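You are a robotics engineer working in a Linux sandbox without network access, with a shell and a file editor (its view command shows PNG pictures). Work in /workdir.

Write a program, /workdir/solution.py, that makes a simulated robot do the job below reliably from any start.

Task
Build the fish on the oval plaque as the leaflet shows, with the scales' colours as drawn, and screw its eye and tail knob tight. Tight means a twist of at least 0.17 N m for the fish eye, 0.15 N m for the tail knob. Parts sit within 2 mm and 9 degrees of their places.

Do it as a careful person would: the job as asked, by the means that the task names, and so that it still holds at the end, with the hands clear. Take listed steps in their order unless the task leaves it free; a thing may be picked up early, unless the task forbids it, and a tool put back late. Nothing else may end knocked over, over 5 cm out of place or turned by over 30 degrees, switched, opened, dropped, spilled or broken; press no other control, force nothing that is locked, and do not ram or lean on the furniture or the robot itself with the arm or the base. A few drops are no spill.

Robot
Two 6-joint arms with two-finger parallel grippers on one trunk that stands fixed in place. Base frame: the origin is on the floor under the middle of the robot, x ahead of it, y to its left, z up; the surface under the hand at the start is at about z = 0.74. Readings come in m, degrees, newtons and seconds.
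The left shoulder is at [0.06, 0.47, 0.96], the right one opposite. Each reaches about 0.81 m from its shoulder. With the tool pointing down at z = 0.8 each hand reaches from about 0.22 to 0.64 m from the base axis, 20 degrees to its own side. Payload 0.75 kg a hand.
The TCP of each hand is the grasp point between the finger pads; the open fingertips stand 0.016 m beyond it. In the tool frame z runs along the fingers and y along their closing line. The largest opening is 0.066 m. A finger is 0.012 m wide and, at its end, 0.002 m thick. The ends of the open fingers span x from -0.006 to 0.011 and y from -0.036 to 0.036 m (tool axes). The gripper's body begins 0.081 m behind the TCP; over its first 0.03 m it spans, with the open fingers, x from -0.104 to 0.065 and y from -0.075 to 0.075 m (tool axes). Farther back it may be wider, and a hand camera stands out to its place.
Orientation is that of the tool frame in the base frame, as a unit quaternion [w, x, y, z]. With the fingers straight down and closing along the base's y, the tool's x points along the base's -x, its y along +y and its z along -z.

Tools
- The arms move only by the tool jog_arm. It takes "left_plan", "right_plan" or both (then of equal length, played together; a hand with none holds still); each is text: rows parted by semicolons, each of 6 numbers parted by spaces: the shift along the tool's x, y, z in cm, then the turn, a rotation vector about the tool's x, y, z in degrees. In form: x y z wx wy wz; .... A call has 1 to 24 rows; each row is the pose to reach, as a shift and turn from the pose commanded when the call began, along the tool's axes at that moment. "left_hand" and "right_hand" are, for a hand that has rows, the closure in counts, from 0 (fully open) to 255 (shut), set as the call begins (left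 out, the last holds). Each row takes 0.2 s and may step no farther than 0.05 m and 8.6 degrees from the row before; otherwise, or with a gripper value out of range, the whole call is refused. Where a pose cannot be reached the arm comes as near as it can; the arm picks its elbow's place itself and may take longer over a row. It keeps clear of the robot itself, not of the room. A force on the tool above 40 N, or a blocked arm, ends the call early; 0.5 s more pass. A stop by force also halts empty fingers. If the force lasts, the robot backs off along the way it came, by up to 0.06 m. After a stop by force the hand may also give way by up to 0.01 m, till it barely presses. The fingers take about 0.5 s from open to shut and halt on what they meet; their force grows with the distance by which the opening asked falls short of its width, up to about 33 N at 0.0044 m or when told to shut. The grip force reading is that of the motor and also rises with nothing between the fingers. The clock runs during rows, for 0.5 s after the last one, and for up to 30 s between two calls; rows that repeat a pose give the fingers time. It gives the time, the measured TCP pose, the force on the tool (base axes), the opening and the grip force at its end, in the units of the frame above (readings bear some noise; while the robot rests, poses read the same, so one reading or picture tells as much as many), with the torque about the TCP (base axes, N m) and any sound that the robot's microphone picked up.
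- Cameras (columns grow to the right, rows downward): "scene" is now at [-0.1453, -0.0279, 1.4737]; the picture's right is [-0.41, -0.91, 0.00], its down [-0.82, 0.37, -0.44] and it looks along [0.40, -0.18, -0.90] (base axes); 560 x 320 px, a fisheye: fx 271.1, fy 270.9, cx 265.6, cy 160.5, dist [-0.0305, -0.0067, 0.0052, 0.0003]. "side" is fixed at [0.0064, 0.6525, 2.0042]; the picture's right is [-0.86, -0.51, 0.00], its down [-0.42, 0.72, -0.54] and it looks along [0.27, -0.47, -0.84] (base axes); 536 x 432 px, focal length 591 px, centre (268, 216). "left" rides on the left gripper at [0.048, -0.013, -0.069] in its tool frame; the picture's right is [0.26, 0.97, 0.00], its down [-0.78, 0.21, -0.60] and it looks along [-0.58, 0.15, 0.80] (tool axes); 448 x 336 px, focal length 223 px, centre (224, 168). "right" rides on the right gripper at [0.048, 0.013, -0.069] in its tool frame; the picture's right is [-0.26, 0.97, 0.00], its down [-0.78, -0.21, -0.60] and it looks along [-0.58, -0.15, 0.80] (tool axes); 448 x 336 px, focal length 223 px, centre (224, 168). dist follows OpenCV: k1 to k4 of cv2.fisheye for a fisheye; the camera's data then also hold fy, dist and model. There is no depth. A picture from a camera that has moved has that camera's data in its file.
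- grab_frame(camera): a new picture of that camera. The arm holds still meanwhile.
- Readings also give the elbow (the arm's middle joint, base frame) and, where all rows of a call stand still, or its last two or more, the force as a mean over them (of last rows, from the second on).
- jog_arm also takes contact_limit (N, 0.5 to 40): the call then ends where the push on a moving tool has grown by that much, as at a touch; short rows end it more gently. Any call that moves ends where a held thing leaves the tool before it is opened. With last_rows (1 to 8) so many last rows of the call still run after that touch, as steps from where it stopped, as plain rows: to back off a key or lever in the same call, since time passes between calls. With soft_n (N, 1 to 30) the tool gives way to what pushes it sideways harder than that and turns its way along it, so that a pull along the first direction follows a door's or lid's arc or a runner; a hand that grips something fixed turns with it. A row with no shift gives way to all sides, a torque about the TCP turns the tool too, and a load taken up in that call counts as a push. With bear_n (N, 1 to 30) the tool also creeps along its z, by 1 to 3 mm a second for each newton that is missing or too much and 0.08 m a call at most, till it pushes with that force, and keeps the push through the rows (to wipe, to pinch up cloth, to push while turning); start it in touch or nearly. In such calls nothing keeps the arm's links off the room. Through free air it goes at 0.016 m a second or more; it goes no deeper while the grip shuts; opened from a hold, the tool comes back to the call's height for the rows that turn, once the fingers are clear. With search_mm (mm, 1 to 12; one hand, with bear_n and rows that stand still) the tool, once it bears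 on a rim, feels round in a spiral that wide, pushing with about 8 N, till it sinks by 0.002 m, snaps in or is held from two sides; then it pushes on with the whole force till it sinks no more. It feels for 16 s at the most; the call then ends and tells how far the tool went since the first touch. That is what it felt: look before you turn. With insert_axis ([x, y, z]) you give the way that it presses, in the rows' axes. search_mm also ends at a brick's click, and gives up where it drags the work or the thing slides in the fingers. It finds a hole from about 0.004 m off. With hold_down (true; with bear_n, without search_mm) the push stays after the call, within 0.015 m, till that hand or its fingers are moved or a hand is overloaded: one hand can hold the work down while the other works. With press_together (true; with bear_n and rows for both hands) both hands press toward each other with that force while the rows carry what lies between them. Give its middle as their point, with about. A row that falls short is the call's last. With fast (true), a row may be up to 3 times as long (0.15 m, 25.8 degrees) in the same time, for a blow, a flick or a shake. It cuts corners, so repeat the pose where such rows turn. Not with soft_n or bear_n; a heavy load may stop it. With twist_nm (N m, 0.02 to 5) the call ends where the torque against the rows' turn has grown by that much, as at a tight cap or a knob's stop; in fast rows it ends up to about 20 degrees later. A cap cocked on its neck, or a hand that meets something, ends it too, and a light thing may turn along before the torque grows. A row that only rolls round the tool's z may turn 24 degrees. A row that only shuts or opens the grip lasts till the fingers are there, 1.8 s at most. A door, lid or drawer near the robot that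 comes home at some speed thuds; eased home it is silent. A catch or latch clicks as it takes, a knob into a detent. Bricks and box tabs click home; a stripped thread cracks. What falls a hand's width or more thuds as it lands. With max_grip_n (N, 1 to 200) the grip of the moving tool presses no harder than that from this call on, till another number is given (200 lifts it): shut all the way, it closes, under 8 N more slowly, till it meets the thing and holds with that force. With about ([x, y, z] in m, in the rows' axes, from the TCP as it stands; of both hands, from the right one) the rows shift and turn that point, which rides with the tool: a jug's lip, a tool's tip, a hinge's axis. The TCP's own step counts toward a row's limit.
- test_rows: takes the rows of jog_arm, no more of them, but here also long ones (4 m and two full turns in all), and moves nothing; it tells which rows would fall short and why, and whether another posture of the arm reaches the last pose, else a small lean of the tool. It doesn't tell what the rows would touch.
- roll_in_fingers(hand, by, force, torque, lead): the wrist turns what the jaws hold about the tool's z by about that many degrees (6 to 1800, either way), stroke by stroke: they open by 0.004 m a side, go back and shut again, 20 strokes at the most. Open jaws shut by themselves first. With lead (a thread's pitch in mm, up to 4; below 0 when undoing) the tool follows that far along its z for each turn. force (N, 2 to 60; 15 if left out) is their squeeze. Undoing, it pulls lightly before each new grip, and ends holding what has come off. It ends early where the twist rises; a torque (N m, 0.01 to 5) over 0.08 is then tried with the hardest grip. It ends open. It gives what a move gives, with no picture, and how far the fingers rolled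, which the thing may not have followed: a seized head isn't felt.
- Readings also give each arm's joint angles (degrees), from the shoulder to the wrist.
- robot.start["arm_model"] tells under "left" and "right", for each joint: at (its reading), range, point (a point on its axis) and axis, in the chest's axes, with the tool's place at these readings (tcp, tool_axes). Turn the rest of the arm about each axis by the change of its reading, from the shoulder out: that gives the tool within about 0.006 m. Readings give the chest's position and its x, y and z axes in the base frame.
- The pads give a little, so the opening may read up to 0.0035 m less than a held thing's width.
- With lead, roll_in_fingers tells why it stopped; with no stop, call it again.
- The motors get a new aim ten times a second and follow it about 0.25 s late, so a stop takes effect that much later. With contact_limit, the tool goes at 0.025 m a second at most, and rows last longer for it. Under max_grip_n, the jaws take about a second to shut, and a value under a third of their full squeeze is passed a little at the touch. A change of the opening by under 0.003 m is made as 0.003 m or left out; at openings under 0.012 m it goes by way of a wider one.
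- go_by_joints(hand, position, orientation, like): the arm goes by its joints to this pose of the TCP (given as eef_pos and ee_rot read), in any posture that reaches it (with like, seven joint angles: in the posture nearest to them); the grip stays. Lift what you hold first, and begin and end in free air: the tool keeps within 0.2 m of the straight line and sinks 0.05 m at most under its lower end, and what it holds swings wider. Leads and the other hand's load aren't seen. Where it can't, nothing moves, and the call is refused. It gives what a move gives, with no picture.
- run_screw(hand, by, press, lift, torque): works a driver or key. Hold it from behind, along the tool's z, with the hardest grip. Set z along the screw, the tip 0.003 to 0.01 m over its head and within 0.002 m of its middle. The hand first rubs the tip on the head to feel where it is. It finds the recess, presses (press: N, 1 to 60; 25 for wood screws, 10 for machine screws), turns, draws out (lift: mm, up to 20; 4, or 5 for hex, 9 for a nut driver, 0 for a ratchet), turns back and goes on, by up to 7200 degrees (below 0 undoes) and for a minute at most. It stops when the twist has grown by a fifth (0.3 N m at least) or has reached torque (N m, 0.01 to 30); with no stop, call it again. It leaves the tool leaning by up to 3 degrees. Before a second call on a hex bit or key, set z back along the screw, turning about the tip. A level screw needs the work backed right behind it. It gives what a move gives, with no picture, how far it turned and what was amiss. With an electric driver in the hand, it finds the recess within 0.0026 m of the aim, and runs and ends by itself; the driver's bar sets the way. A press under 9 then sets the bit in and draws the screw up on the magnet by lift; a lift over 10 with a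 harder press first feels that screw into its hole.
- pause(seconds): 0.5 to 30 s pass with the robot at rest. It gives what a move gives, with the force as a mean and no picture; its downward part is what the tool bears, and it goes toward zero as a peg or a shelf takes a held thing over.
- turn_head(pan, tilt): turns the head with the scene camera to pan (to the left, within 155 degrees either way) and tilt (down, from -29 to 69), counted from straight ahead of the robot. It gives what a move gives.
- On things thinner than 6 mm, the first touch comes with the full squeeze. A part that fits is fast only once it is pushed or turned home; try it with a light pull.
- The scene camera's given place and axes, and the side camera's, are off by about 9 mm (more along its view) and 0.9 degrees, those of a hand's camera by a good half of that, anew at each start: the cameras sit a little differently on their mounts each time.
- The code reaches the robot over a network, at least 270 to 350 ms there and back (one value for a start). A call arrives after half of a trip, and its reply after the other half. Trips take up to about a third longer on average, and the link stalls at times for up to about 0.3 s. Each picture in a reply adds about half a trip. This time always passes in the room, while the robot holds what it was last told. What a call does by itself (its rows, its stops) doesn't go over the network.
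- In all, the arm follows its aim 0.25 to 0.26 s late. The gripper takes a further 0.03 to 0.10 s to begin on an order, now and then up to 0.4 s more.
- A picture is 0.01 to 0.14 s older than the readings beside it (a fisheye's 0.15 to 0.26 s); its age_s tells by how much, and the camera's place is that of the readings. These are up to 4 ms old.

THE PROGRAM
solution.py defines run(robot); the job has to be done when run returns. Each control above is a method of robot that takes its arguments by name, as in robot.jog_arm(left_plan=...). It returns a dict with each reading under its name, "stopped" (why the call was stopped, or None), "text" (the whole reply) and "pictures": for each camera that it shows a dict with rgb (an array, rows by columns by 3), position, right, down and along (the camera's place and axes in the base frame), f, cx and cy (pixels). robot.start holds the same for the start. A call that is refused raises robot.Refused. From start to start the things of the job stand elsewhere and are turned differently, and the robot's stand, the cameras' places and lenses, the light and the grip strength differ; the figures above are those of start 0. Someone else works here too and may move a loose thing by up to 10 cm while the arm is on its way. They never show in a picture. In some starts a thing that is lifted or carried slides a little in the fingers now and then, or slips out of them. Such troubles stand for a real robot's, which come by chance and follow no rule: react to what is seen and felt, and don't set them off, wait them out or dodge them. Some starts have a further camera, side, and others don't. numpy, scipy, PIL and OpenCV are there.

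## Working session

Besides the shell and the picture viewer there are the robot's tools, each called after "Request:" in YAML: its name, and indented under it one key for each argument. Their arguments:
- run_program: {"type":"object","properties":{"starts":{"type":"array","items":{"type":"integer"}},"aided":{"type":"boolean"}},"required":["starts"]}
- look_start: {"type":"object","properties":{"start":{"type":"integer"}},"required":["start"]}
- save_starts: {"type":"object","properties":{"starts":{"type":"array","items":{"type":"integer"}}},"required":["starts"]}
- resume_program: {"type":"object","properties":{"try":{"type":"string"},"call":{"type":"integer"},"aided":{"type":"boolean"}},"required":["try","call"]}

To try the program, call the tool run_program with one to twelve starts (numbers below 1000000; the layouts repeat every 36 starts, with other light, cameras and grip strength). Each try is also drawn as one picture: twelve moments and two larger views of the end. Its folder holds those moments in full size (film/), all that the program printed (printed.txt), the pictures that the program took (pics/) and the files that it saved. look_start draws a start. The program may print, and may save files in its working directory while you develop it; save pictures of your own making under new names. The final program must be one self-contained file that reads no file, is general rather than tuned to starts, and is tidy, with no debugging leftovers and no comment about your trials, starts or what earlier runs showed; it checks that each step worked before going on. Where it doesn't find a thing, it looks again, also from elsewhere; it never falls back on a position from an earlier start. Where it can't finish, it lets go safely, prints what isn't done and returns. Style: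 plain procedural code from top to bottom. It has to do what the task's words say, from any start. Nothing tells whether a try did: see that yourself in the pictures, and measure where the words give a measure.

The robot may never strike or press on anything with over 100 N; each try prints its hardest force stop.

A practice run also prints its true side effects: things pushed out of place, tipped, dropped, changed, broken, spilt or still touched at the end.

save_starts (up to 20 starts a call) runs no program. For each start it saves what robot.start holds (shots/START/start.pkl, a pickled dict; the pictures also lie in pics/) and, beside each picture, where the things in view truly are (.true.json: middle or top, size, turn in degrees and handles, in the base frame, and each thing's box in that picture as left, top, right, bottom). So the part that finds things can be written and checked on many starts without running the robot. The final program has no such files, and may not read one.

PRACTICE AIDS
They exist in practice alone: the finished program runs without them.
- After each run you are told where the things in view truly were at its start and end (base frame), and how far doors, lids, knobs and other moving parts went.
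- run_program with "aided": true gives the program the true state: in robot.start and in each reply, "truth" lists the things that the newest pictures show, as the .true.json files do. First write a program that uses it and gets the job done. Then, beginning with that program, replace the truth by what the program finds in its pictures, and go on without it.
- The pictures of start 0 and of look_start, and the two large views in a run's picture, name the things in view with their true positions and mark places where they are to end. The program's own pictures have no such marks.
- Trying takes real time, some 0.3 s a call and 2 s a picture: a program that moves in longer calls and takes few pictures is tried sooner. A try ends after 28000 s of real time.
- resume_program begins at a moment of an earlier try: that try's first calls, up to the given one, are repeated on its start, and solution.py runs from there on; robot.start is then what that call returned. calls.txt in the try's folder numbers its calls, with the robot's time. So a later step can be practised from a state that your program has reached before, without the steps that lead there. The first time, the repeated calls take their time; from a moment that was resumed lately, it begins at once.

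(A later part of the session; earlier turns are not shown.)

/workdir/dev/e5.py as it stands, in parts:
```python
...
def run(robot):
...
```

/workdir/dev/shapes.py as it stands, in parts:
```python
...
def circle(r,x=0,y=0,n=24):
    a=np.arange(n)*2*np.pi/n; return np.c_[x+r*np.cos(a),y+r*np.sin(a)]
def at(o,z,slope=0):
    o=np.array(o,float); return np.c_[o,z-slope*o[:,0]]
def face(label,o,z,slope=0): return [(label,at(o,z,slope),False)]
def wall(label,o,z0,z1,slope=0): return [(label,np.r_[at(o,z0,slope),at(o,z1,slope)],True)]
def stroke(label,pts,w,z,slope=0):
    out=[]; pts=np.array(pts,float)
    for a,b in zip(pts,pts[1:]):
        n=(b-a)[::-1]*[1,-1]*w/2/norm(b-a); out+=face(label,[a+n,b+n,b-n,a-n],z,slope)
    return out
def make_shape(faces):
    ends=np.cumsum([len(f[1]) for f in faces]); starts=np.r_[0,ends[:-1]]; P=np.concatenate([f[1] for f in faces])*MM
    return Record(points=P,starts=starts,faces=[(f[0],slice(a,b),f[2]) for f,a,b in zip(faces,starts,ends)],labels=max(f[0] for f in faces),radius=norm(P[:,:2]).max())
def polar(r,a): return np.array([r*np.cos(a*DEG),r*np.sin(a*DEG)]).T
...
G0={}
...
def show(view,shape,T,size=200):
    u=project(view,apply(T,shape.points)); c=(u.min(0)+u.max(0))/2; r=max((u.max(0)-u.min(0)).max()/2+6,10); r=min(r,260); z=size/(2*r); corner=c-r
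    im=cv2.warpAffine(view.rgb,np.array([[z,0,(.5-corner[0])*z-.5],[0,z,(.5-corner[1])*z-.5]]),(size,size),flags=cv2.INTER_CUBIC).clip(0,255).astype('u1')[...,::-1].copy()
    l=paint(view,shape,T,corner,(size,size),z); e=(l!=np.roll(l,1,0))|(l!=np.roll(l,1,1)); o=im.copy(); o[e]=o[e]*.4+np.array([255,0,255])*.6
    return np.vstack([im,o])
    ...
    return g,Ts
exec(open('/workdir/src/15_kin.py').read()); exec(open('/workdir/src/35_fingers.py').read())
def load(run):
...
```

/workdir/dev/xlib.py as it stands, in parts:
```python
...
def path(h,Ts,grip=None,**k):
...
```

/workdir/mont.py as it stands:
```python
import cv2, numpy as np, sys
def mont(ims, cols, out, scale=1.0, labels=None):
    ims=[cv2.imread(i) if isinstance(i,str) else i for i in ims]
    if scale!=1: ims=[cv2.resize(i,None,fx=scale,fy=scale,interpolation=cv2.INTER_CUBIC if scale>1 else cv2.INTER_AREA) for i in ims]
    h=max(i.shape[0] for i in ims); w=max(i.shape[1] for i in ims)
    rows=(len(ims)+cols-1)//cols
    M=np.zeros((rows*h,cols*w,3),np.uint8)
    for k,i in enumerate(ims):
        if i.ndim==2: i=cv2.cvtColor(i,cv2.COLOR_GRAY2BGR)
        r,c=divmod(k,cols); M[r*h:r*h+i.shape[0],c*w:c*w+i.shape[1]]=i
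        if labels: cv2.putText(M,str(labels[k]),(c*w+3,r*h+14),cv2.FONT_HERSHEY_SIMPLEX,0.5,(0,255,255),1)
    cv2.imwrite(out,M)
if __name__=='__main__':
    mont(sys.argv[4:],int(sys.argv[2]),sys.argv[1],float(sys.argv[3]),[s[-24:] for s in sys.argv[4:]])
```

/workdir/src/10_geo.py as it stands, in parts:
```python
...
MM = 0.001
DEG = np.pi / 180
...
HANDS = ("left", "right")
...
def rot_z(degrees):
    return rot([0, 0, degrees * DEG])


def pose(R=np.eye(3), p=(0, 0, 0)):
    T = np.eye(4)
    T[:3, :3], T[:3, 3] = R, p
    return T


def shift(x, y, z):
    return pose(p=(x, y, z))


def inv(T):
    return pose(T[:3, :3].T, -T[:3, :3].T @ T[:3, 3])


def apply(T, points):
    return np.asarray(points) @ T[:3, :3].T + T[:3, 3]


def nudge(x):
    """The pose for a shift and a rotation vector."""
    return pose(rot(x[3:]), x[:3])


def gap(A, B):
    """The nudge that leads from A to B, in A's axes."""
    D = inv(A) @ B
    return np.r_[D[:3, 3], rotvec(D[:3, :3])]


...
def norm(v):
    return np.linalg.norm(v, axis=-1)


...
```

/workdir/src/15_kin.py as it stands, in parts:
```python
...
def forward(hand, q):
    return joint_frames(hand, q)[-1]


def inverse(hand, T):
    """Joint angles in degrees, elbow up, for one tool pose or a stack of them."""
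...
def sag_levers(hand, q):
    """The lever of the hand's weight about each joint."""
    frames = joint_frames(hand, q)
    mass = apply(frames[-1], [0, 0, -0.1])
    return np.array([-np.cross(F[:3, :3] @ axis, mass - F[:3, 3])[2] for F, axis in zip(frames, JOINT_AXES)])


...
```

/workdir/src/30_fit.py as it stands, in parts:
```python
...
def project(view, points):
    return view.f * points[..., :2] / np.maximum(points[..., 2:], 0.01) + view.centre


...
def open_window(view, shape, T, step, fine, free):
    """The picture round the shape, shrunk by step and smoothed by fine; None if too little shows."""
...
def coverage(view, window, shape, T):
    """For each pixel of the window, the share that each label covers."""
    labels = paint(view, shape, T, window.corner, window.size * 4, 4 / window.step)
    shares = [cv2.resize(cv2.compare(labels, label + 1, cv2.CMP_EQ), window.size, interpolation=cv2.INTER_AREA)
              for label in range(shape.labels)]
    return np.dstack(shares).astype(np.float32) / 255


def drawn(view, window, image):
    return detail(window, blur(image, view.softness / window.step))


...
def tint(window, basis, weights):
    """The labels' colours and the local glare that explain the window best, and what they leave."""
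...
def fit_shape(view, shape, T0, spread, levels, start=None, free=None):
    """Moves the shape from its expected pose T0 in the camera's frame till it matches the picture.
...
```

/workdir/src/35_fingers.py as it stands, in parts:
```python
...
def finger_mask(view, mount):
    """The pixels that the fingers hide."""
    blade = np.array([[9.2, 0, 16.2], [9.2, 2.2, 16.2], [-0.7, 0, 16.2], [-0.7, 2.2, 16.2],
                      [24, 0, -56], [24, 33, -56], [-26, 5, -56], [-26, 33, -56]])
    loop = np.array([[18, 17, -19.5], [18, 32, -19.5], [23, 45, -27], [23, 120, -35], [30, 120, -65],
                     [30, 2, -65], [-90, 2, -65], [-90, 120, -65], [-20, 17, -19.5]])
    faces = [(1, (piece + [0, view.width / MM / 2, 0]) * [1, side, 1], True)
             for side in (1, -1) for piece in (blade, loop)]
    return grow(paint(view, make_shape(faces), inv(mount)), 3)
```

View /workdir/v/a.png

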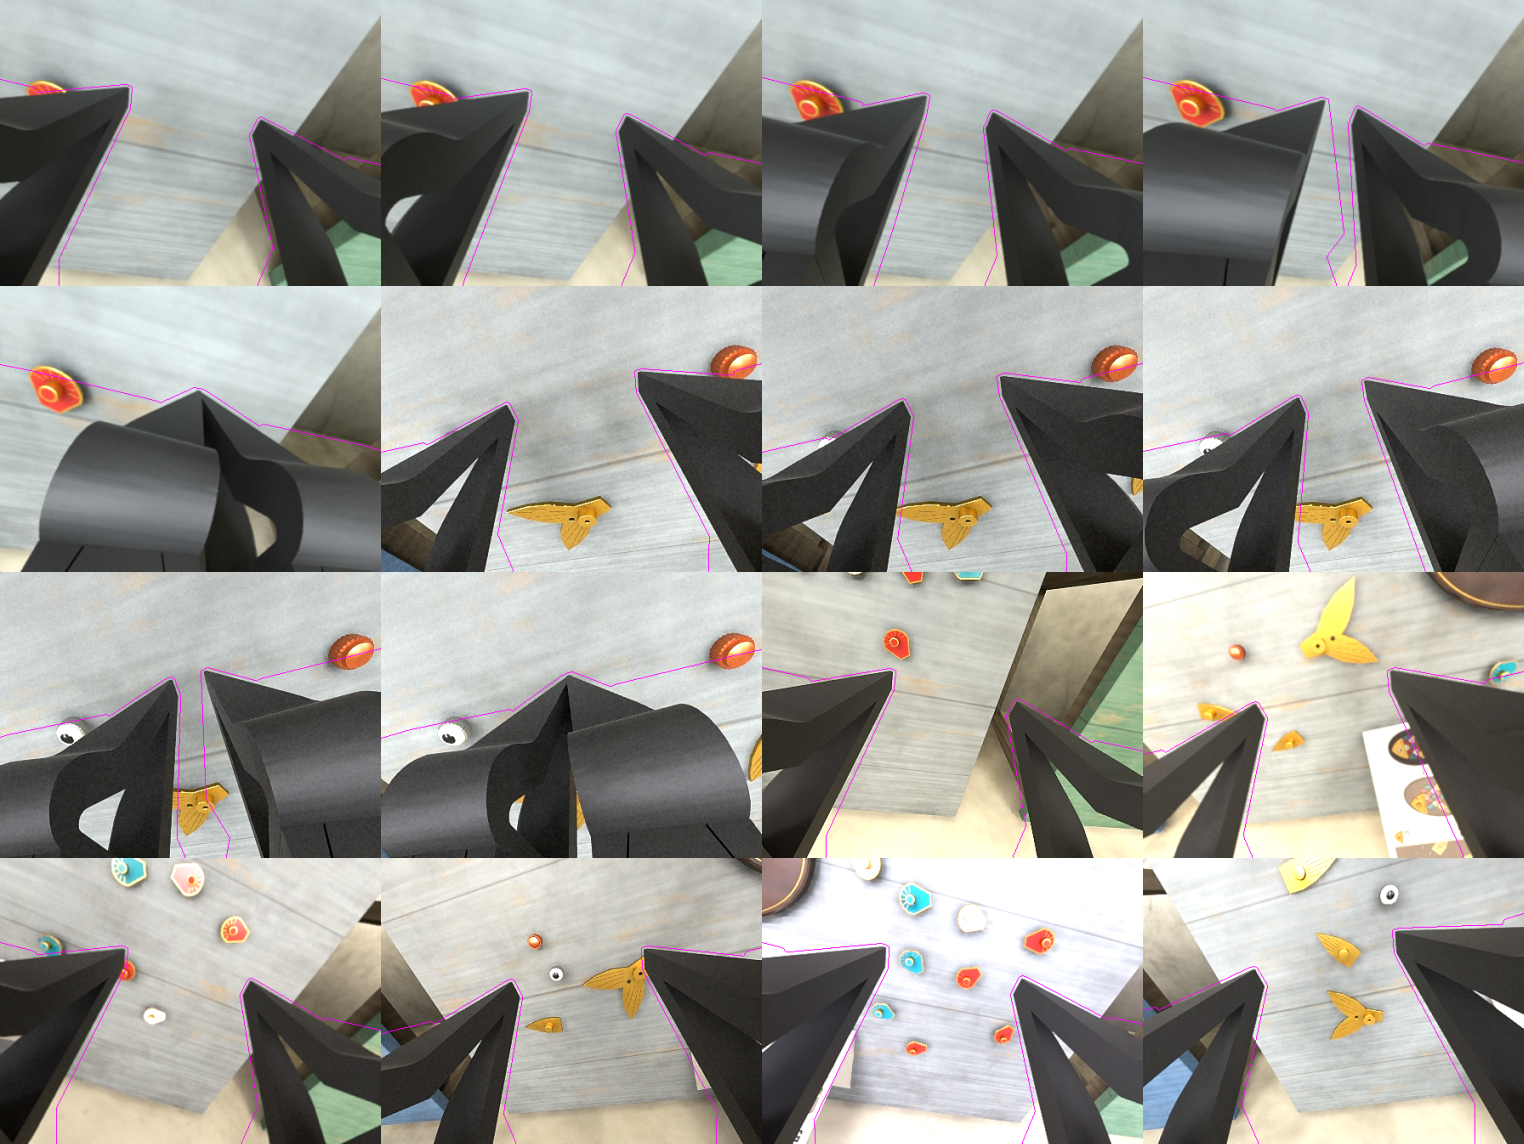

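```bash
cd /workdir; python3 - <<'E'
s=open('src/35_fingers.py').read()
s=s.replace("""[[18, 17, -19.5], [18, 32, -19.5], [23, 45, -27], [23, 120, -35], [30, 120, -65],
                     [30, 2, -65], [-90, 2, -65], [-90, 120, -65], [-20, 17, -19.5]]""","""[[17, 17, -24], [17, 28, -24], [20, 38, -33], [20, 100, -58], [30, 100, -65],
                     [30, 3, -65], [-90, 3, -65], [-90, 100, -65], [-20, 17, -24]]""")
open('src/35_fingers.py','w').write(s)
E
cat > src/40_filter.py <<'E'
# ---------------------------------------------------------------- what is known of arms and things
#
# One Kalman filter holds each arm's errors and each thing's pose. An arm has six joint offsets,
# six give-ways under the hand's weight, six joint errors that hold only near one posture and
# a shift of the fingers on the wrist.

ARM_SIGMAS = np.r_[0.7, 0.7, 0.7, 2.5, 2.5, 2.5, 0.01, 1, 1.5, 3, 4, 0.01,
                   0.05, 0.08, 0.08, 0.3, 0.3, 0.2, MM, MM, MM]
ARM_MEANS = np.r_[np.zeros(9), 9, 4, np.zeros(10)]
ARM_SLOTS = {"left": np.arange(21), "right": np.arange(21, 42)}


def new_filter():
    return Record(x=np.tile(ARM_MEANS, 2), P=np.diag(np.tile(ARM_SIGMAS, 2) ** 2),
                  posture={hand: np.zeros(6) for hand in HANDS})


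def likeness(known, hand, q):
    return np.exp(-0.5 * (((q - known.posture[hand]) / 25) ** 2).sum())


def true_tool(known, hand, q, errors=None):
    """Where the tool truly is when the joints read q."""
    e = known.x[ARM_SLOTS[hand]] if errors is None else errors
    bent = q + e[:6] + e[6:12] * sag_levers(hand, q) + e[12:18] * likeness(known, hand, q)
    return forward(hand, bent) @ pose(p=e[18:])


def reading_for(known, hand, T):
    """The pose that the arm reads when the tool truly is at T."""
    read = T
    for _ in range(4):
        q = inverse(hand, read)
        read = forward(hand, q) @ inv(true_tool(known, hand, q)) @ T
    return read


def loosen(known, thing, sideways, turn, height=0.4 * MM, tilt=0.3):
    """Forgets a thing's pose but for these standard deviations, in m and degrees."""
    if thing.slots is None:
        thing.slots = np.arange(6) + len(known.P)
        known.P = np.pad(known.P, (0, 6))
    known.P[thing.slots] = known.P[:, thing.slots] = 0
    known.P[thing.slots, thing.slots] = np.array([sideways, sideways, height, tilt * DEG, tilt * DEG, turn * DEG]) ** 2


def enter_view(known, view):
    """Lets the posture's own errors fade as far as the arm has moved since its last picture."""
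    slots, keep = ARM_SLOTS[view.hand][12:18], 0.95 * likeness(known, view.hand, view.q)
    known.x[slots] *= keep
    known.P[slots] *= keep
    known.P[:, slots] *= keep
    known.P[slots, slots] += (1 - keep ** 2) * ARM_SIGMAS[12:18] ** 2
    known.posture[view.hand] = view.q


def camera_pose(known, view, errors=None):
    return true_tool(known, view.hand, view.q, errors) @ view.mount


def expect(known, view, thing):
    """A thing's pose in the camera's frame, its covariance and its slopes by the filter's state."""
    slots = ARM_SLOTS[view.hand]
    T = inv(camera_pose(known, view)) @ thing.T
    H = np.zeros((6, len(known.P)))
    H[:, thing.slots] = np.eye(6)
    for slot, d in zip(slots, np.eye(len(slots)) * 1e-4):
        H[:, slot] = gap(T, inv(camera_pose(known, view, known.x[slots] + d)) @ thing.T) / 1e-4
    return Record(T=T, H=H, spread=H @ known.P @ H.T + np.diag(np.repeat([0.2 * MM, 0.1 * DEG], 3) ** 2))


def absorb(known, things, expected, fit):
    """Updates the filter and all things in it with one fit."""
    link = known.P @ expected.H.T
    change = link @ np.linalg.solve(expected.spread, fit.x)
    known.P -= link @ fit.information @ np.linalg.solve(np.eye(6) + expected.spread @ fit.information, link.T)
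    known.P = (known.P + known.P.T) / 2
    known.x += change[:len(known.x)]
    for thing in things:
        thing.T = thing.T @ nudge(change[thing.slots])


E
cat >> dev/shapes.py <<'E'
exec(open('/workdir/src/40_filter.py').read())
GRID=[(-46,0),(-23,20),(-23,-20),(0,40),(0,0),(0,-40),(23,60),(23,20),(23,-20),(23,-60),(46,40),(46,0),(46,-40)]
def oval(a,b,x): return circle(1,n=96)*[a,b]+[x,0]
def plaque(g):
    f=face(1,oval(g.ra+g.rw,g.rb+g.rw,g.cx),g.rz)+face(0,oval(g.ra-g.rw,g.rb-g.rw,g.cx),g.rz)
    for x,y,a in[(x*g.px/46,y,0) for x,y in GRID]+[(g.fx,g.fy,g.a1),(g.gx,g.gy,g.a2)]:
        sq=polar(2**.5,a+np.array([45,135,225,315]))
        f+=wall(2,sq*g.s+[x,y],g.z0,g.z1)+face(3,sq*g.s+[x,y],g.z1)+face(4,sq*g.s2+[x,y],g.z2)
    for x,y,r,z in((g.tpx,g.tpy,g.pr,g.tpz),(g.hpx,g.hpy,g.pr,g.hpz),(g.tx,g.ty,g.sr,g.tz),(g.hx,g.hy,g.sr,g.hz)):
        f+=[(5,np.r_[at(circle(r,x,y,12),g.z0),at(circle(r,x,y,12),z-2),at(circle(r*.55,x,y,12),z)],True)]
    return make_shape(f)
def board(g):
    return make_shape(wall(1,oval(174,124,g.cx),0,g.z0)+face(2,oval(g.ra+g.rw,g.rb+g.rw,g.cx),g.rz)+face(3,oval(g.ra-g.rw,g.rb-g.rw,g.cx),g.rz)+sum([face(4,circle(3.3,x,y,8),g.z2) for x,y in GRID+[(g.fx,g.fy),(g.gx,g.gy)]],[]))
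G0['plaque']=dict(ra=169,rb=119,rw=.9,cx=-12,rz=16,px=46,fx=-34,fy=64.5,a1=40,gx=-34,gy=-64.5,a2=-40,s=3,s2=2.3,z0=15.5,z1=20,z2=21,tpx=-108,tpy=0,pr=2.7,tpz=24,hpx=116,hpy=-8,hpz=24,tx=-82,ty=0,sr=2.8,tz=42,hx=93,hy=8,hz=48)
def plate(g,n,sym=True):
    h=np.array([[getattr(g,'x%d'%i),getattr(g,'y%d'%i,0)] for i in range(n)])
    return np.r_[h,h[-2::-1]*[1,-1]] if sym else h
def boss(g,hole):
    return wall(4,circle(g.rk),g.z0,g.h-g.ch)+face(5,circle(g.rk),g.h-g.ch)+face(6,circle(g.rc),g.h)+(face(7,circle(g.rh),g.h) if hole else [])
def lines(g,n): return sum([stroke(3,np.array([[getattr(g,c+str(i),0) for c in cs] for cs in('pq','uv')])*[1,s],.3,g.z0) for i in range(n) for s in(1,-1)],[])
def fin(g):
    o=plate(g,5); return make_shape(wall(1,o,g.z0-g.t,g.z0)+face(2,o,g.z0)+lines(g,3)+boss(g,0))
def tail(g):
    o=plate(g,8); return make_shape(face(1,o,g.z0-g.t)+face(2,o,g.z0)+lines(g,4)+face(8,circle(g.rp,g.xp),g.z0)+boss(g,1))
def bow(x0,x1,y,cy):
    t=np.linspace(-1,1,9); return np.c_[x0+(x1-x0)*t*t,cy+y*t]
def head(g):
    o=plate(g,12,0); return make_shape(wall(1,o,g.z0-g.t,g.z0)+face(2,o,g.z0)+stroke(3,bow(g.b0,g.b1,g.b2,g.cy),.4,g.z0)+stroke(3,bow(g.c0,g.c1,g.c2,g.cy),.4,g.z0)+stroke(3,[[getattr(g,'m%d'%i),getattr(g,'n%d'%i)] for i in range(4)],.4,g.z0)+boss(g,1))
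def pts(a,b,P): return {k+str(i):float(v) for i,p in enumerate(P) for k,v in zip((a,b),p) if v!=0}
G0['fin']=dict(**pts('x','y',[(-25,16),(-4,18),(16.5,14.3),(37,7),(51,0)]),**pts('p','q',[(11,0),(11,4),(11,8)]),**pts('u','v',[(47,0),(36,5),(26,9.7)]),z0=3,t=3,rk=8,rc=7.3,h=18,ch=.7)
G0['tail']=dict(**pts('x','y',[(24.5,11),(-7,18),(-27,38),(-52,51),(-79.5,58),(-69,31),(-55,11),(-40,0)]),**pts('p','q',[(-17.5,22),(-19,16.5),(-25,13.5),(-31,9.5)]),**pts('u','v',[(-52,47),(-74,53),(-66,36),(-58,22)]),z0=3,t=3,rk=11.5,rc=11,h=16,ch=.5,rh=3.3,rp=3.4,xp=-26)
hp=lambda P:((np.array(P)-[421,346])*[1,-1]/4)@rot_z(-11.2)[:2,:2]
G0['head']=dict(**pts('x','y',hp([(320,88),(384,116),(462,172),(527,256),(577,345),(598,408),(596,430),(545,478),(465,541),(378,584),(287,611),(217,608)])),**pts('m','n',hp([(586,428),(545,443),(488,471),(471,498)])),b0=-34,b1=-21,b2=56.5,c0=-26.7,c1=-15.7,c2=48.5,cy=-8.5,z0=16,t=2.5,rk=14,rc=13.4,h=24,ch=.5,rh=3.4)
def ring3(r,z,x=0): return at(circle(r,x),z)
def knob(g):
    return make_shape(wall(1,circle(g.r),g.z0,g.z1)+face(2,circle(g.r),g.z1)+wall(3,circle(g.r2),g.z2,g.z3)+[(4,np.r_[ring3(g.r3,g.z3),ring3(g.r3*.5,g.z4)],True)])
def eye(g):
    return make_shape(wall(1,circle(g.r),g.z0,g.z1)+face(2,circle(g.r),g.z1)+[(3,np.r_[ring3(g.r2,g.z2),ring3(g.r3,g.z3),ring3(g.r4,g.z4)],True)]+face(4,circle(g.rp,g.xp),g.zp))
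G0['knob']=dict(r=10,z0=.5,z1=12,r2=8.3,z2=13,r3=7.8,z3=15.5,z4=17)
G0['eye']=dict(r=11,z0=.5,z1=12,r2=10.3,z2=13,r3=8.8,z3=17,r4=5,z4=20,rp=5.2,xp=1,zp=20)
if os.path.exists('/workdir/dev/g.pkl'): G0.update(pickle.load(open('/workdir/dev/g.pkl','rb')))
def keep(name,g):
    d=pickle.load(open('/workdir/dev/g.pkl','rb')) if os.path.exists('/workdir/dev/g.pkl') else {}
    d[name]=g; pickle.dump(d,open('/workdir/dev/g.pkl','wb'))
def SH(name): return globals()[name](Record(**G0[name]))
def shapestep(fn,g,obs,fixed,step,fine):
    """obs: (view,T0,spread,T)"""
    g=dict(g); ks=[k for k in g if k not in fixed]; sh=fn(Record(**g)); hs=[3. if k[0] in'ad' else .45 for k in ks]
    alt=[(fn(Record(**dict(g,**{k:g[k]+h}))),fn(Record(**dict(g,**{k:g[k]-h})))) for k,h in zip(ks,hs)]
    H=np.diag(1/(np.array(hs)*3)**2); b=0; sc=[]
    for o in obs:
        v=o.v; r=fit_shape(v,sh,o.T0,o.spread,[(step,fine)],start=o.T)
        if r is None: continue
        o.T=r.T; sc.append(r.score); o.score=r.score
        if r.score<.4: continue
        w=open_window(v,sh,r.T,step,fine,v.free); B=drawn(v,w,coverage(v,w,sh,r.T)); col,gl,left=tint(w,B,np.ones(len(w.seen),'f4')); m=(left**2).sum(1); W=1/(1+m/(4*m.mean()))
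        col,gl,left=tint(w,B,W); B=B*gl
        pr=step*norm(r.T[:3,3])/v.f*np.r_[1,1,1,np.ones(3)*1.5/sh.radius]
        J=[drawn(v,w,(coverage(v,w,sh,r.T@nudge(d))-coverage(v,w,sh,r.T@nudge(-d)))@col)/(2*d.sum()) for d in np.diag(pr)]
        J+=[drawn(v,w,(coverage(v,w,a,r.T)-coverage(v,w,c,r.T))@col)/(2*h) for (a,c),h in zip(alt,hs)]
        Pm=np.linalg.solve(B.T*W@B+1e-2*np.eye(B.shape[1]),B.T*W)
        J=np.array([(j*gl-B@(Pm@(j*gl))).ravel() for j in J],float); JW=J*np.repeat(W,3)/(40*fine**2*(W*m).mean())
        prior=np.linalg.inv(o.spread); A=JW@J.T; c=JW@left.ravel(); A[:6,:6]+=prior; c[:6]-=prior@r.x
        K=A[6:,:6]@np.linalg.inv(A[:6,:6]); H+=A[6:,6:]-K@A[:6,6:]; b=b+c[6:]-K@c[:6]
    for k,x in zip(ks,np.linalg.solve(H,b)): g[k]+=float(x)
    return g,sc,dict(zip(ks,np.sqrt(np.diag(np.linalg.inv(H))).round(2).tolist()))
def gstr(g): return ' '.join('%s=%.2f'%(k,g[k]) for k in g)
E
cat > dev/s4.py <<'E'
from shapes import *
runs=['005_start0','007_start1','009_start9','009_start11','009_start13','009_start26']
V={r:[v for v in load(r) if v.hand=='right'] for r in runs}
import json
def calib(run,T=None,x=None,pr=False):
    t=json.load(open('shots/%s/pics/000_scene.true.json'%run.split('start')[1]))['things'][0]
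    T1=pose(rot_z(t['yaw']),t['centre'][:2]+[.74])@shift(.012,0,0)
    k=new_filter(); th=Record(T=T1,slots=None); loosen(k,th,.001,.5,.0005,.1); sh=SH('plaque'); bd=board(Record(**G0['plaque'])); obs=[]
    for v in V[run]:
        if v.tag in('fin','tail','scale','leaflet'): continue
        enter_view(k,v); e=expect(k,v,th)
        u=project(v,apply(e.T,at(GRID,20)*MM)).round().astype(int); ok=(u>=0).all(1)&(u<[448,336]).all(1)
        if v.free[u[ok,1],u[ok,0]].sum()<8: continue
        r=fit_shape(v,bd,e.T,e.spread,[(8,1.5),(4,1.5),(2,1.5)])
        r=fit_shape(v,sh,e.T,e.spread,[(2,1.2),(1,1)],start=r.T)
        if pr: print(run,v.i,'%.2f %.1f'%(r.score,r.strain),r.x*[1e3,1e3,1e3,57,57,57],np.sqrt(np.diag(np.linalg.inv(r.information)))*[1e3,1e3,1e3,57,57,57])
        if r.score>.5: absorb(k,[th],e,r); obs.append(Record(v=v,T=r.T))
    for o in obs:
        enter_view(k,o.v); e=expect(k,o.v,th); o.T0=e.T; o.spread=e.spread*2
    x=k.x[21:]; print(run,x[:6],x[7:11],x[18:]*1e3,gap(T1,th.T)*[1e3,1e3,1e3,57,57,57],flush=True)
    return obs,k
obs=sum([calib(r)[0][-7::2] for r in runs],[])
for it in range(4):
    G0['plaque'],sc,sd=shapestep(plaque,G0['plaque'],obs,('rz',),1,.9); print(np.mean(sc),gstr(G0['plaque']),flush=True)
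print(sd); keep('plaque',G0['plaque'])
K={r:calib(r,pr=r in('009_start13','007_start1'))[1] for r in runs}; pickle.dump(K,open('dev/k.pkl','wb'))
mont([show(o.v,SH('plaque'),o.T,530) for o in obs[1:10:3]],3,'v/a.png')
E
time python3 dev/s4.py
```

```text
005_start0 [-0.05  0.27 -0.36 -0.97  1.86  4.79] [-0.15 -0.11  7.56  2.64] [-1.77 -0.09  0.86] [ 1.67 -2.08  0.03  0.05  0.08 -0.24]
007_start1 [ 1.13  0.17 -0.26 -3.38  0.6   0.53] [ 0.06 -0.15  8.21  2.21] [ 0.4  -0.98  1.05] [ 1.82 -1.78 -0.01 -0.    0.22  0.26]
009_start9 [ 0.86  0.27 -0.47 -3.38  1.92  2.08] [-0.41 -0.18  7.41  3.06] [-0.95  0.72  1.41] [ 1.06 -1.63  0.31 -0.07  0.1  -0.29]
009_start11 [ 0.25 -0.59  0.48 -0.75 -0.92 -0.42] [0.4  0.67 7.53 2.47] [-1.08  1.11  0.32] [-0.48  0.4  -0.09 -0.17  0.14 -0.27]
009_start13 [-0.32 -1.23 -0.03  1.1  -1.08  1.97] [2.5  2.64 8.01 1.91] [-0.51  1.2  -0.13] [-0.43  0.42 -0.06 -0.07  0.01 -0.18]
009_start26 [-2.3   0.26 -0.55  4.63  3.11 -2.3 ] [-0.72 -0.59  6.99  1.87] [-1.6  -0.27  1.44] [ 0.22 -2.81  0.26  0.11 -0.23 -0.54]
0.7092628631963426 ra=169.20 rb=119.01 rw=0.44 cx=-11.94 rz=16.00 px=46.06 fx=-33.82 fy=63.98 a1=39.70 gx=-34.11 gy=-64.13 a2=-40.16 s=3.01 s2=3.07 z0=15.49 z1=19.88 z2=20.99 tpx=-107.84 tpy=0.25 pr=2.17 tpz=22.80 hpx=115.74 hpy=-7.97 hpz=23.43 tx=-82.72 ty=-0.25 sr=2.25 tz=42.23 hx=93.34 hy=8.59 hz=48.35
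0.7717400135580738 ra=169.27 rb=119.06 rw=0.40 cx=-11.91 rz=16.00 px=46.11 fx=-33.81 fy=63.95 a1=39.77 gx=-34.12 gy=-64.09 a2=-39.80 s=2.97 s2=2.80 z0=15.52 z1=19.88 z2=21.01 tpx=-107.65 tpy=0.25 pr=1.83 tpz=21.47 hpx=115.33 hpy=-7.93 hpz=22.47 tx=-82.94 ty=-0.33 sr=2.09 tz=42.25 hx=93.41 hy=8.61 hz=48.65
0.8053240716496927 ra=169.32 rb=119.09 rw=0.41 cx=-11.89 rz=16.00 px=46.10 fx=-33.80 fy=63.88 a1=39.01 gx=-34.10 gy=-64.08 a2=-39.33 s=2.98 s2=2.66 z0=15.64 z1=19.60 z2=21.24 tpx=-107.64 tpy=0.26 pr=1.75 tpz=20.67 hpx=115.22 hpy=-7.94 hpz=21.73 tx=-83.01 ty=-0.42 sr=2.04 tz=42.16 hx=93.42 hy=8.55 hz=48.87
0.805797257046347 ra=169.36 rb=119.13 rw=0.41 cx=-11.88 rz=16.00 px=46.10 fx=-33.78 fy=63.84 a1=39.09 gx=-34.10 gy=-64.06 a2=-40.04 s=2.97 s2=2.63 z0=15.64 z1=19.43 z2=21.37 tpx=-107.67 tpy=0.31 pr=1.71 tpz=20.50 hpx=115.27 hpy=-7.92 hpz=21.49 tx=-83.03 ty=-0.46 sr=2.00 tz=42.22 hx=93.46 hy=8.51 hz=48.96
{'ra': 0.04, 'rb': 0.03, 'rw': 0.03, 'cx': 0.04, 'px': 0.02, 'fx': 0.08, 'fy': 0.08, 'a1': 2.09, 'gx': 0.05, 'gy': 0.05, 'a2': 1.07, 's': 0.02, 's2': 0.03, 'z0': 0.11, 'z1': 0.07, 'z2': 0.07, 'tpx': 0.25, 'tpy': 0.15, 'pr': 0.07, 'tpz': 0.41, 'hpx': 0.1, 'hpy': 0.09, 'hpz': 0.24, 'tx': 0.08, 'ty': 0.06, 'sr': 0.02, 'tz': 0.2, 'hx': 0.05, 'hy': 0.05, 'hz': 0.16}
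005_start0 [-0.05  0.26 -0.33 -0.98  1.9   4.81] [-0.02 -0.39  7.45  2.98] [-1.73 -0.06  0.35] [ 1.65 -2.06  0.    0.04  0.1  -0.27]
007_start1 0 0.84 6.1 [-12.55 -16.19  -7.21  -2.22   2.67  -0.76] [0.12 0.09 0.22 0.16 0.15 0.05]
007_start1 2 0.76 1.1 [ 0.05 -1.06  0.13 -0.13  0.25 -0.07] [0.07 0.11 0.21 0.12 0.1  0.06]
007_start1 5 0.76 1.5 [-0.05 -0.02  0.11  0.17  0.1   0.06] [0.07 0.11 0.21 0.13 0.12 0.05]
007_start1 8 0.74 0.1 [ 0.    0.14 -0.04  0.05 -0.02  0.01] [0.06 0.09 0.16 0.12 0.11 0.05]
007_start1 11 0.75 0.1 [-0.05  0.03  0.01 -0.01 -0.02  0.02] [0.06 0.08 0.14 0.12 0.1  0.05]
007_start1 14 0.74 0.4 [-0.15 -0.27 -0.03 -0.01  0.01 -0.02] [0.06 0.08 0.15 0.12 0.1  0.05]
007_start1 17 0.76 0.7 [ 0.16  0.18 -0.17  0.05  0.01  0.02] [0.06 0.08 0.15 0.12 0.11 0.05]
007_start1 20 0.74 0.6 [ 0.25 -0.02 -0.01  0.01  0.03 -0.03] [0.07 0.12 0.22 0.13 0.11 0.06]
007_start1 23 0.74 0.7 [-0.03 -0.17  0.15  0.04  0.05 -0.01] [0.07 0.11 0.22 0.14 0.11 0.06]
007_start1 26 0.73 0.1 [ 0.02 -0.06 -0.05 -0.03 -0.01 -0.01] [0.07 0.12 0.24 0.14 0.11 0.08]
007_start1 29 0.71 0.8 [-0.28  0.11  0.26  0.01  0.03  0.01] [0.07 0.13 0.27 0.16 0.13 0.1 ]
007_start1 32 0.72 0.4 [ 0.31 -0.04  0.01 -0.03 -0.02  0.02] [0.07 0.13 0.27 0.15 0.12 0.09]
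007_start1 35 0.74 0.4 [-0.22 -0.01 -0.07 -0.04  0.02 -0.01] [0.07 0.12 0.26 0.16 0.11 0.08]
007_start1 38 0.72 1.1 [ 0.42 -0.03  0.16 -0.   -0.04 -0.04] [0.08 0.13 0.26 0.15 0.13 0.07]
007_start1 41 0.74 1.0 [-0.19 -0.3  -0.2  -0.02  0.05  0.03] [0.07 0.12 0.23 0.14 0.13 0.07]
007_start1 43 0.75 0.4 [-0.16  0.41 -0.06  0.08  0.04  0.02] [0.08 0.12 0.21 0.13 0.11 0.06]
007_start1 45 0.73 0.8 [-0.18 -0.24  0.18  0.02  0.06 -0.08] [0.08 0.12 0.21 0.13 0.11 0.06]
007_start1 47 0.78 0.6 [ 0.28 -0.18 -0.28 -0.01 -0.04 -0.02] [0.06 0.09 0.2  0.12 0.09 0.08]
007_start1 49 0.77 1.2 [ 0.    0.04 -0.2   0.12  0.02  0.09] [0.08 0.11 0.2  0.14 0.11 0.05]
007_start1 51 0.75 0.8 [-0.03 -0.03  0.13  0.06  0.07 -0.03] [0.08 0.12 0.22 0.14 0.13 0.06]
007_start1 54 0.73 1.1 [-0.08  0.24 -0.07 -0.03  0.05  0.1 ] [0.08 0.11 0.23 0.14 0.11 0.06]
007_start1 56 0.77 1.1 [ 0.44  0.54 -0.3   0.01 -0.03  0.01] [0.07 0.08 0.14 0.13 0.11 0.04]
007_start1 59 0.74 0.6 [-0.44  0.09  0.09 -0.05  0.04  0.01] [0.09 0.07 0.14 0.09 0.09 0.05]
007_start1 62 0.73 0.7 [-0.46 -0.12  0.03 -0.03 -0.   -0.07] [0.07 0.09 0.14 0.12 0.12 0.05]
007_start1 65 0.80 0.6 [-0.12 -0.19  0.02 -0.07 -0.07 -0.04] [0.06 0.06 0.12 0.11 0.11 0.05]
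007_start1 67 0.78 1.0 [ 0.05  0.44 -0.22 -0.02 -0.04  0.03] [0.06 0.08 0.17 0.13 0.09 0.05]
007_start1 69 0.83 2.2 [ 0.49  0.41  0.66 -0.09  0.03  0.04] [0.07 0.05 0.1  0.08 0.08 0.05]
007_start1 73 0.82 4.3 [ 0.74 -0.6   0.04 -0.22  0.16  0.18] [0.07 0.05 0.11 0.08 0.08 0.06]
007_start1 75 0.80 0.3 [-0.4   0.05  0.2   0.01  0.01 -0.08] [0.07 0.06 0.12 0.08 0.11 0.06]
007_start1 79 0.82 2.5 [ 0.93 -0.08 -0.4   0.03  0.03 -0.08] [0.09 0.09 0.22 0.15 0.12 0.07]
007_start1 81 0.83 0.8 [-0.59 -0.22  0.61 -0.02  0.08 -0.06] [0.07 0.05 0.12 0.09 0.12 0.06]
007_start1 83 0.83 1.0 [-0.43 -0.53 -0.34 -0.    0.1  -0.04] [0.05 0.05 0.07 0.05 0.06 0.05]
007_start1 89 0.77 0.3 [ 0.3   0.08 -0.25 -0.   -0.03  0.07] [0.06 0.09 0.16 0.13 0.09 0.04]
007_start1 91 0.80 0.7 [ 0.36 -0.09 -0.01  0.04  0.02  0.11] [0.08 0.07 0.14 0.1  0.11 0.06]
007_start1 93 0.83 1.4 [-0.18  0.39  0.21 -0.07  0.    0.05] [0.06 0.06 0.11 0.12 0.06 0.05]
007_start1 95 0.78 0.7 [-0.1   0.19  0.12 -0.06  0.04 -0.03] [0.08 0.09 0.16 0.13 0.11 0.08]
007_start1 97 0.80 1.3 [ 0.22 -0.89 -0.06 -0.21 -0.08  0.03] [0.07 0.05 0.13 0.11 0.1  0.05]
007_start1 99 0.80 0.8 [ 0.13  0.08 -0.01 -0.02  0.06  0.09] [0.07 0.08 0.17 0.1  0.11 0.06]
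007_start1 101 0.82 1.0 [-0.3  -0.42  0.1  -0.03 -0.04  0.22] [0.07 0.09 0.14 0.14 0.13 0.07]
007_start1 103 0.79 0.6 [-0.02  0.32 -0.05 -0.    0.08  0.  ] [0.07 0.08 0.13 0.14 0.08 0.06]
007_start1 105 0.79 1.6 [-1.12 -0.09  0.71  0.06  0.22 -0.05] [0.08 0.05 0.11 0.1  0.11 0.05]
007_start1 107 0.85 0.3 [ 0.24  0.05  0.23 -0.03 -0.01 -0.04] [0.07 0.05 0.12 0.11 0.09 0.05]
007_start1 109 0.80 1.9 [ 0.06 -0.55  0.14 -0.07  0.06  0.27] [0.08 0.06 0.12 0.11 0.12 0.07]
007_start1 111 0.83 1.0 [-0.97  0.18  0.42  0.07  0.11 -0.03] [0.06 0.05 0.09 0.08 0.09 0.04]
007_start1 113 0.80 0.6 [ 0.22 -0.16  0.11 -0.1  -0.03  0.04] [0.08 0.07 0.14 0.11 0.11 0.06]
007_start1 [ 1.16  0.43 -0.46 -3.43  0.78  0.57] [ 0.03 -0.36  8.53  2.13] [ 0.23 -0.68  0.29] [ 1.62 -1.52  0.03 -0.02  0.22  0.23]
009_start9 [ 0.86  0.29 -0.53 -3.29  2.    2.06] [-0.51 -0.23  7.69  4.03] [-1.06  0.69  1.37] [ 1.06 -1.69  0.29 -0.08  0.13 -0.32]
009_start11 [ 0.26 -0.45  0.44 -0.77 -0.82 -0.52] [0.47 0.21 7.39 2.73] [-1.15  1.18 -0.27] [-0.61  0.57 -0.22 -0.13  0.14 -0.2 ]
009_start13 0 0.53 1.2 [ 7.87 12.32  2.22  0.7  -1.51  1.73] [0.91 0.7  1.27 0.58 0.54 0.22]
009_start13 13 0.79 2.7 [-2.06  0.53  2.4   0.12  0.09 -0.02] [0.11 0.11 0.22 0.21 0.15 0.07]
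009_start13 98 0.72 1.3 [ 0.31  0.88 -0.18 -0.2  -0.16 -0.04] [0.07 0.08 0.12 0.14 0.08 0.05]
009_start13 100 0.68 0.7 [ 0.25 -0.23  0.09 -0.1  -0.06 -0.01] [0.07 0.09 0.13 0.15 0.09 0.05]
009_start13 102 0.76 1.3 [-0.05  1.6   0.75  0.33 -0.01 -0.04] [0.08 0.05 0.12 0.08 0.11 0.06]
009_start13 104 0.82 3.3 [-2.08  1.63  0.48  0.17 -0.   -0.03] [0.06 0.06 0.12 0.09 0.07 0.06]
009_start13 106 0.73 1.2 [-0.66 -1.14 -0.35 -0.14  0.13  0.03] [0.1  0.06 0.17 0.12 0.13 0.06]
009_start13 108 0.85 1.6 [-1.31  0.06  0.27  0.15  0.14  0.02] [0.06 0.05 0.1  0.07 0.07 0.06]
009_start13 110 0.74 4.6 [ 1.86 -0.96 -2.   -0.15 -0.25 -0.08] [0.08 0.14 0.13 0.11 0.11 0.08]
009_start13 112 0.72 2.8 [ 1.11  0.1  -0.99 -0.02 -0.43  0.05] [0.15 0.07 0.16 0.11 0.12 0.08]
009_start13 116 0.85 2.0 [-0.78  0.2   0.27  0.01 -0.07  0.01] [0.04 0.05 0.09 0.1  0.04 0.05]
009_start13 [-0.39 -0.34  0.19  1.32 -0.6   1.39] [ 0.19 -0.09  8.27  2.4 ] [ 0.08  1.14 -0.36] [-0.76  1.42 -0.11  0.02 -0.17  0.09]
009_start26 [-2.26  0.27 -0.49  4.61  3.12 -2.14] [-0.68 -0.77  6.85  1.41] [-1.56 -0.34  0.96] [ 0.27 -3.09  0.18  0.12 -0.2  -0.67]
real	2m27.998s
user	2m26.796s
sys	0m0.563s
```

```bash
cd /workdir; cat > dev/s5.py <<'E'
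from shapes import *
K=pickle.load(open('dev/k.pkl','rb')); K['006_start0']=K['005_start0']
runs=['006_start0','009_start9','009_start11','009_start13','009_start26']
V={r:[v for v in load(r) if v.hand=='right'] for r in runs}
off={'scale':-5,'fin':-13,'tail':27.5}
for name in sys.argv[1:]:
    sh=SH(name); obs=[]
    for run in runs:
        k=K[run]
        for v in V[run]:
            if v.tag!=name: continue
            enter_view(k,v)
            if name in off:
                c=[t for t in v.truth if name in t['name']]
                if not c: continue
                t=min(c,key=lambda t:norm(project(v,apply(inv(v.C),t['centre']))-[224,80])); T=pose(rot_z(t['yaw']),t['centre'][:2]+[.74])@shift(off[name]*MM,0,0)
            else: T={'head':pose(rot_z(-101),[.362,-.47,.74]),'knob':shift(.525,-.46,.74),'eye':shift(.525,-.69,.74)}[name]
            if name in('knob','eye','head') and obs: T=th.T
            if name in off or not obs: th=Record(T=T,slots=None); loosen(k,th,.004 if name in off else .01,5 if name!='eye' else 90)
            e=expect(k,v,th)
            st=[e.T] if obs or name in off else [e.T@shift(x,y,0) for x in(-.015,0,.015) for y in(-.015,0,.015)]
            rs=[fit_shape(v,sh,e.T,e.spread,[(4,1.5),(2,1.2),(1,1)],start=s) for s in st]; rs=[r for r in rs if r]
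            if not rs: continue
            r=max(rs,key=lambda r:r.score)
            if r.score>.4:
                if name not in off: r.information/=20; absorb(k,[th],e,r)
                obs.append(Record(v=v,T=r.T,T0=e.T,spread=e.spread))
    if len(obs)>24: obs=obs[::2] if name!='scale' else obs
    print(name,len(obs))
    fixed={'scale':('h',),'fin':('h',),'tail':('h',),'head':('x0','x11')}.get(name,())
    for it in range(10):
        G0[name],sc,sd=shapestep(globals()[name],G0[name],obs,fixed if name!='head' else (),1,1.3 if it<3 else .8)
    print(np.round(sc,2),gstr(G0[name]),'\nsd',{k:v for k,v in sd.items() if v>.15}); keep(name,G0[name])
    X=np.array([gap(o.T0,o.T) for o in obs])*[1e3,1e3,1e3,57,57,57]; print('bias',X.mean(0),X.std(0))
    mont([show(o.v,SH(name),o.T,200) for o in obs[::max(1,len(obs)//8)][:8]],8,'v/%s.png'%name)
E
python3 dev/s5.py scale fin knob eye > /tmp/a.txt 2>&1 & python3 dev/s5.py tail head > /tmp/b.txt 2>&1; wait; cat /tmp/a.txt /tmp/b.txt; python3 mont.py v/a.png 1 1 v/{scale,fin,tail}.png;  python3 mont.py v/b.png 1 1 v/{head,knob,eye}.png
```

```text
scale 26
[0.75 0.73 0.6  0.65 0.75 0.65 0.8  0.75 0.8  0.8  0.77 0.78 0.82 0.75 0.77 0.82 0.84 0.87 0.63 0.71 0.88 0.76 0.72 0.83 0.78 0.82] a0=89.15 rx=18.45 ry=18.99 cx=2.87 xe=26.53 ye=7.72 w=1.50 z0=10.21 sl=2.81 t=0.93 r1=8.06 r2=13.81 da=29.10 db=23.04 ey=20.79 rk=6.23 h=21.00 ch=0.89 rc=4.80 
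sd {'a0': 0.27, 'da': 0.18}
bias [-0.32  0.49  0.58 -0.11 -0.05 -0.28] [1.33 2.23 1.04 0.18 0.37 0.39]
fin 19
[0.79 0.69 0.81 0.84 0.85 0.83 0.79 0.77 0.79 0.59 0.88 0.76 0.76 0.77 0.8  0.84 0.81 0.85 0.5 ] x0=-23.63 y0=15.69 x1=-4.04 y1=17.71 x2=16.02 y2=14.72 x3=35.93 y3=7.70 x4=51.19 p0=10.98 p1=10.99 q1=3.99 p2=11.03 q2=7.96 u0=47.56 u1=36.62 v1=4.78 u2=25.62 v2=9.56 z0=3.84 t=3.36 rk=7.57 rc=7.30 h=18.00 ch=0.52 
sd {}
bias [ 0.38  0.31  1.    0.14  0.15 -0.35] [3.8  2.95 1.58 0.48 0.32 0.29]
knob 7
[0.72 0.73 0.72 0.71 0.56 0.72 0.52] r=10.43 z0=2.58 z1=12.22 r2=8.02 z2=12.44 r3=7.82 z3=16.26 z4=17.00 
sd {'z0': 0.28, 'z1': 0.26, 'z2': 0.31, 'z3': 0.22, 'z4': 1.35}
bias [-0.32 -0.4   0.08  0.18 -0.38 -0.65] [4.51 2.83 1.26 0.29 0.24 2.04]
eye 5
[0.84 0.81 0.77 0.76 0.82] r=11.19 z0=2.18 z1=13.67 r2=10.49 z2=15.66 r3=9.47 z3=17.76 r4=5.00 z4=20.00 rp=5.24 xp=0.08 zp=20.06 
sd {'z0': 0.86, 'z1': 0.35, 'z2': 0.25, 'r3': 0.24, 'z3': 0.38, 'r4': 1.35, 'z4': 1.35, 'zp': 0.2}
bias [-2.28  0.05  0.78  0.12 -0.14 -7.91] [ 5.23  1.41  0.28  0.24  0.36 17.74]
tail 16
[0.72 0.82 0.8  0.84 0.8  0.65 0.74 0.82 0.78 0.82 0.61 0.8  0.77 0.83 0.82 0.78] x0=26.65 y0=10.78 x1=-4.86 y1=17.76 x2=-25.29 y2=38.08 x3=-49.27 y3=50.85 x4=-76.83 y4=57.75 x5=-65.97 y5=31.18 x6=-53.22 y6=13.31 x7=-37.03 p0=-14.90 q0=21.42 p1=-16.83 q1=16.38 p2=-22.29 q2=13.50 p3=-28.86 q3=9.23 u0=-51.15 v0=47.91 u1=-71.79 v1=54.35 u2=-64.74 v2=36.19 u3=-56.41 v3=22.01 z0=4.75 t=3.65 rk=10.52 rc=10.54 h=16.00 ch=0.81 rh=2.84 rp=3.38 xp=-23.13 
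sd {'y5': 0.19, 'y6': 0.16}
bias [-2.94  2.6   0.53 -0.11 -0.02 -0.18] [1.92 2.18 0.74 0.27 0.33 0.48]
head 6
[0.78 0.72 0.81 0.8  0.87 0.81] x0=-38.76 y0=56.82 x1=-20.96 y1=53.43 x2=-0.94 y2=42.59 x3=18.98 y3=26.63 x4=35.10 y4=8.56 x5=44.78 y5=-5.94 x6=44.95 y6=-11.49 x7=34.88 y7=-26.71 x8=19.43 y8=-44.11 x9=-0.58 y9=-60.14 x10=-20.48 y10=-71.22 x11=-38.32 y11=-74.88 m0=43.31 n0=-10.91 m1=34.00 n1=-16.32 m2=21.28 n2=-26.72 m3=18.31 n3=-34.58 b0=-34.53 b1=-22.56 b2=56.71 c0=-27.56 c1=-17.32 c2=48.61 cy=-8.63 z0=16.93 t=7.18 rk=14.00 rc=13.58 h=25.22 ch=2.73 rh=3.33 
sd {'y0': 0.33, 'x1': 0.66, 'y1': 0.32, 'x2': 0.45, 'y2': 0.33, 'x3': 0.4, 'y3': 0.38, 'x4': 0.41, 'y4': 0.48, 'x5': 0.21, 'y5': 0.36, 'x6': 0.16, 'y6': 0.31, 'x7': 0.38, 'y7': 0.37, 'x8': 0.25, 'y8': 0.25, 'x9': 0.25, 'y9': 0.18, 'x10': 0.35, 'y10': 0.18, 'm0': 0.16, 'm1': 0.2, 'n3': 0.16, 't': 0.62, 'ch': 0.27}
bias [ 2.79 -3.07 -0.32  0.11  0.42 -1.14] [1.66 2.21 1.18 0.47 0.34 1.73]
```

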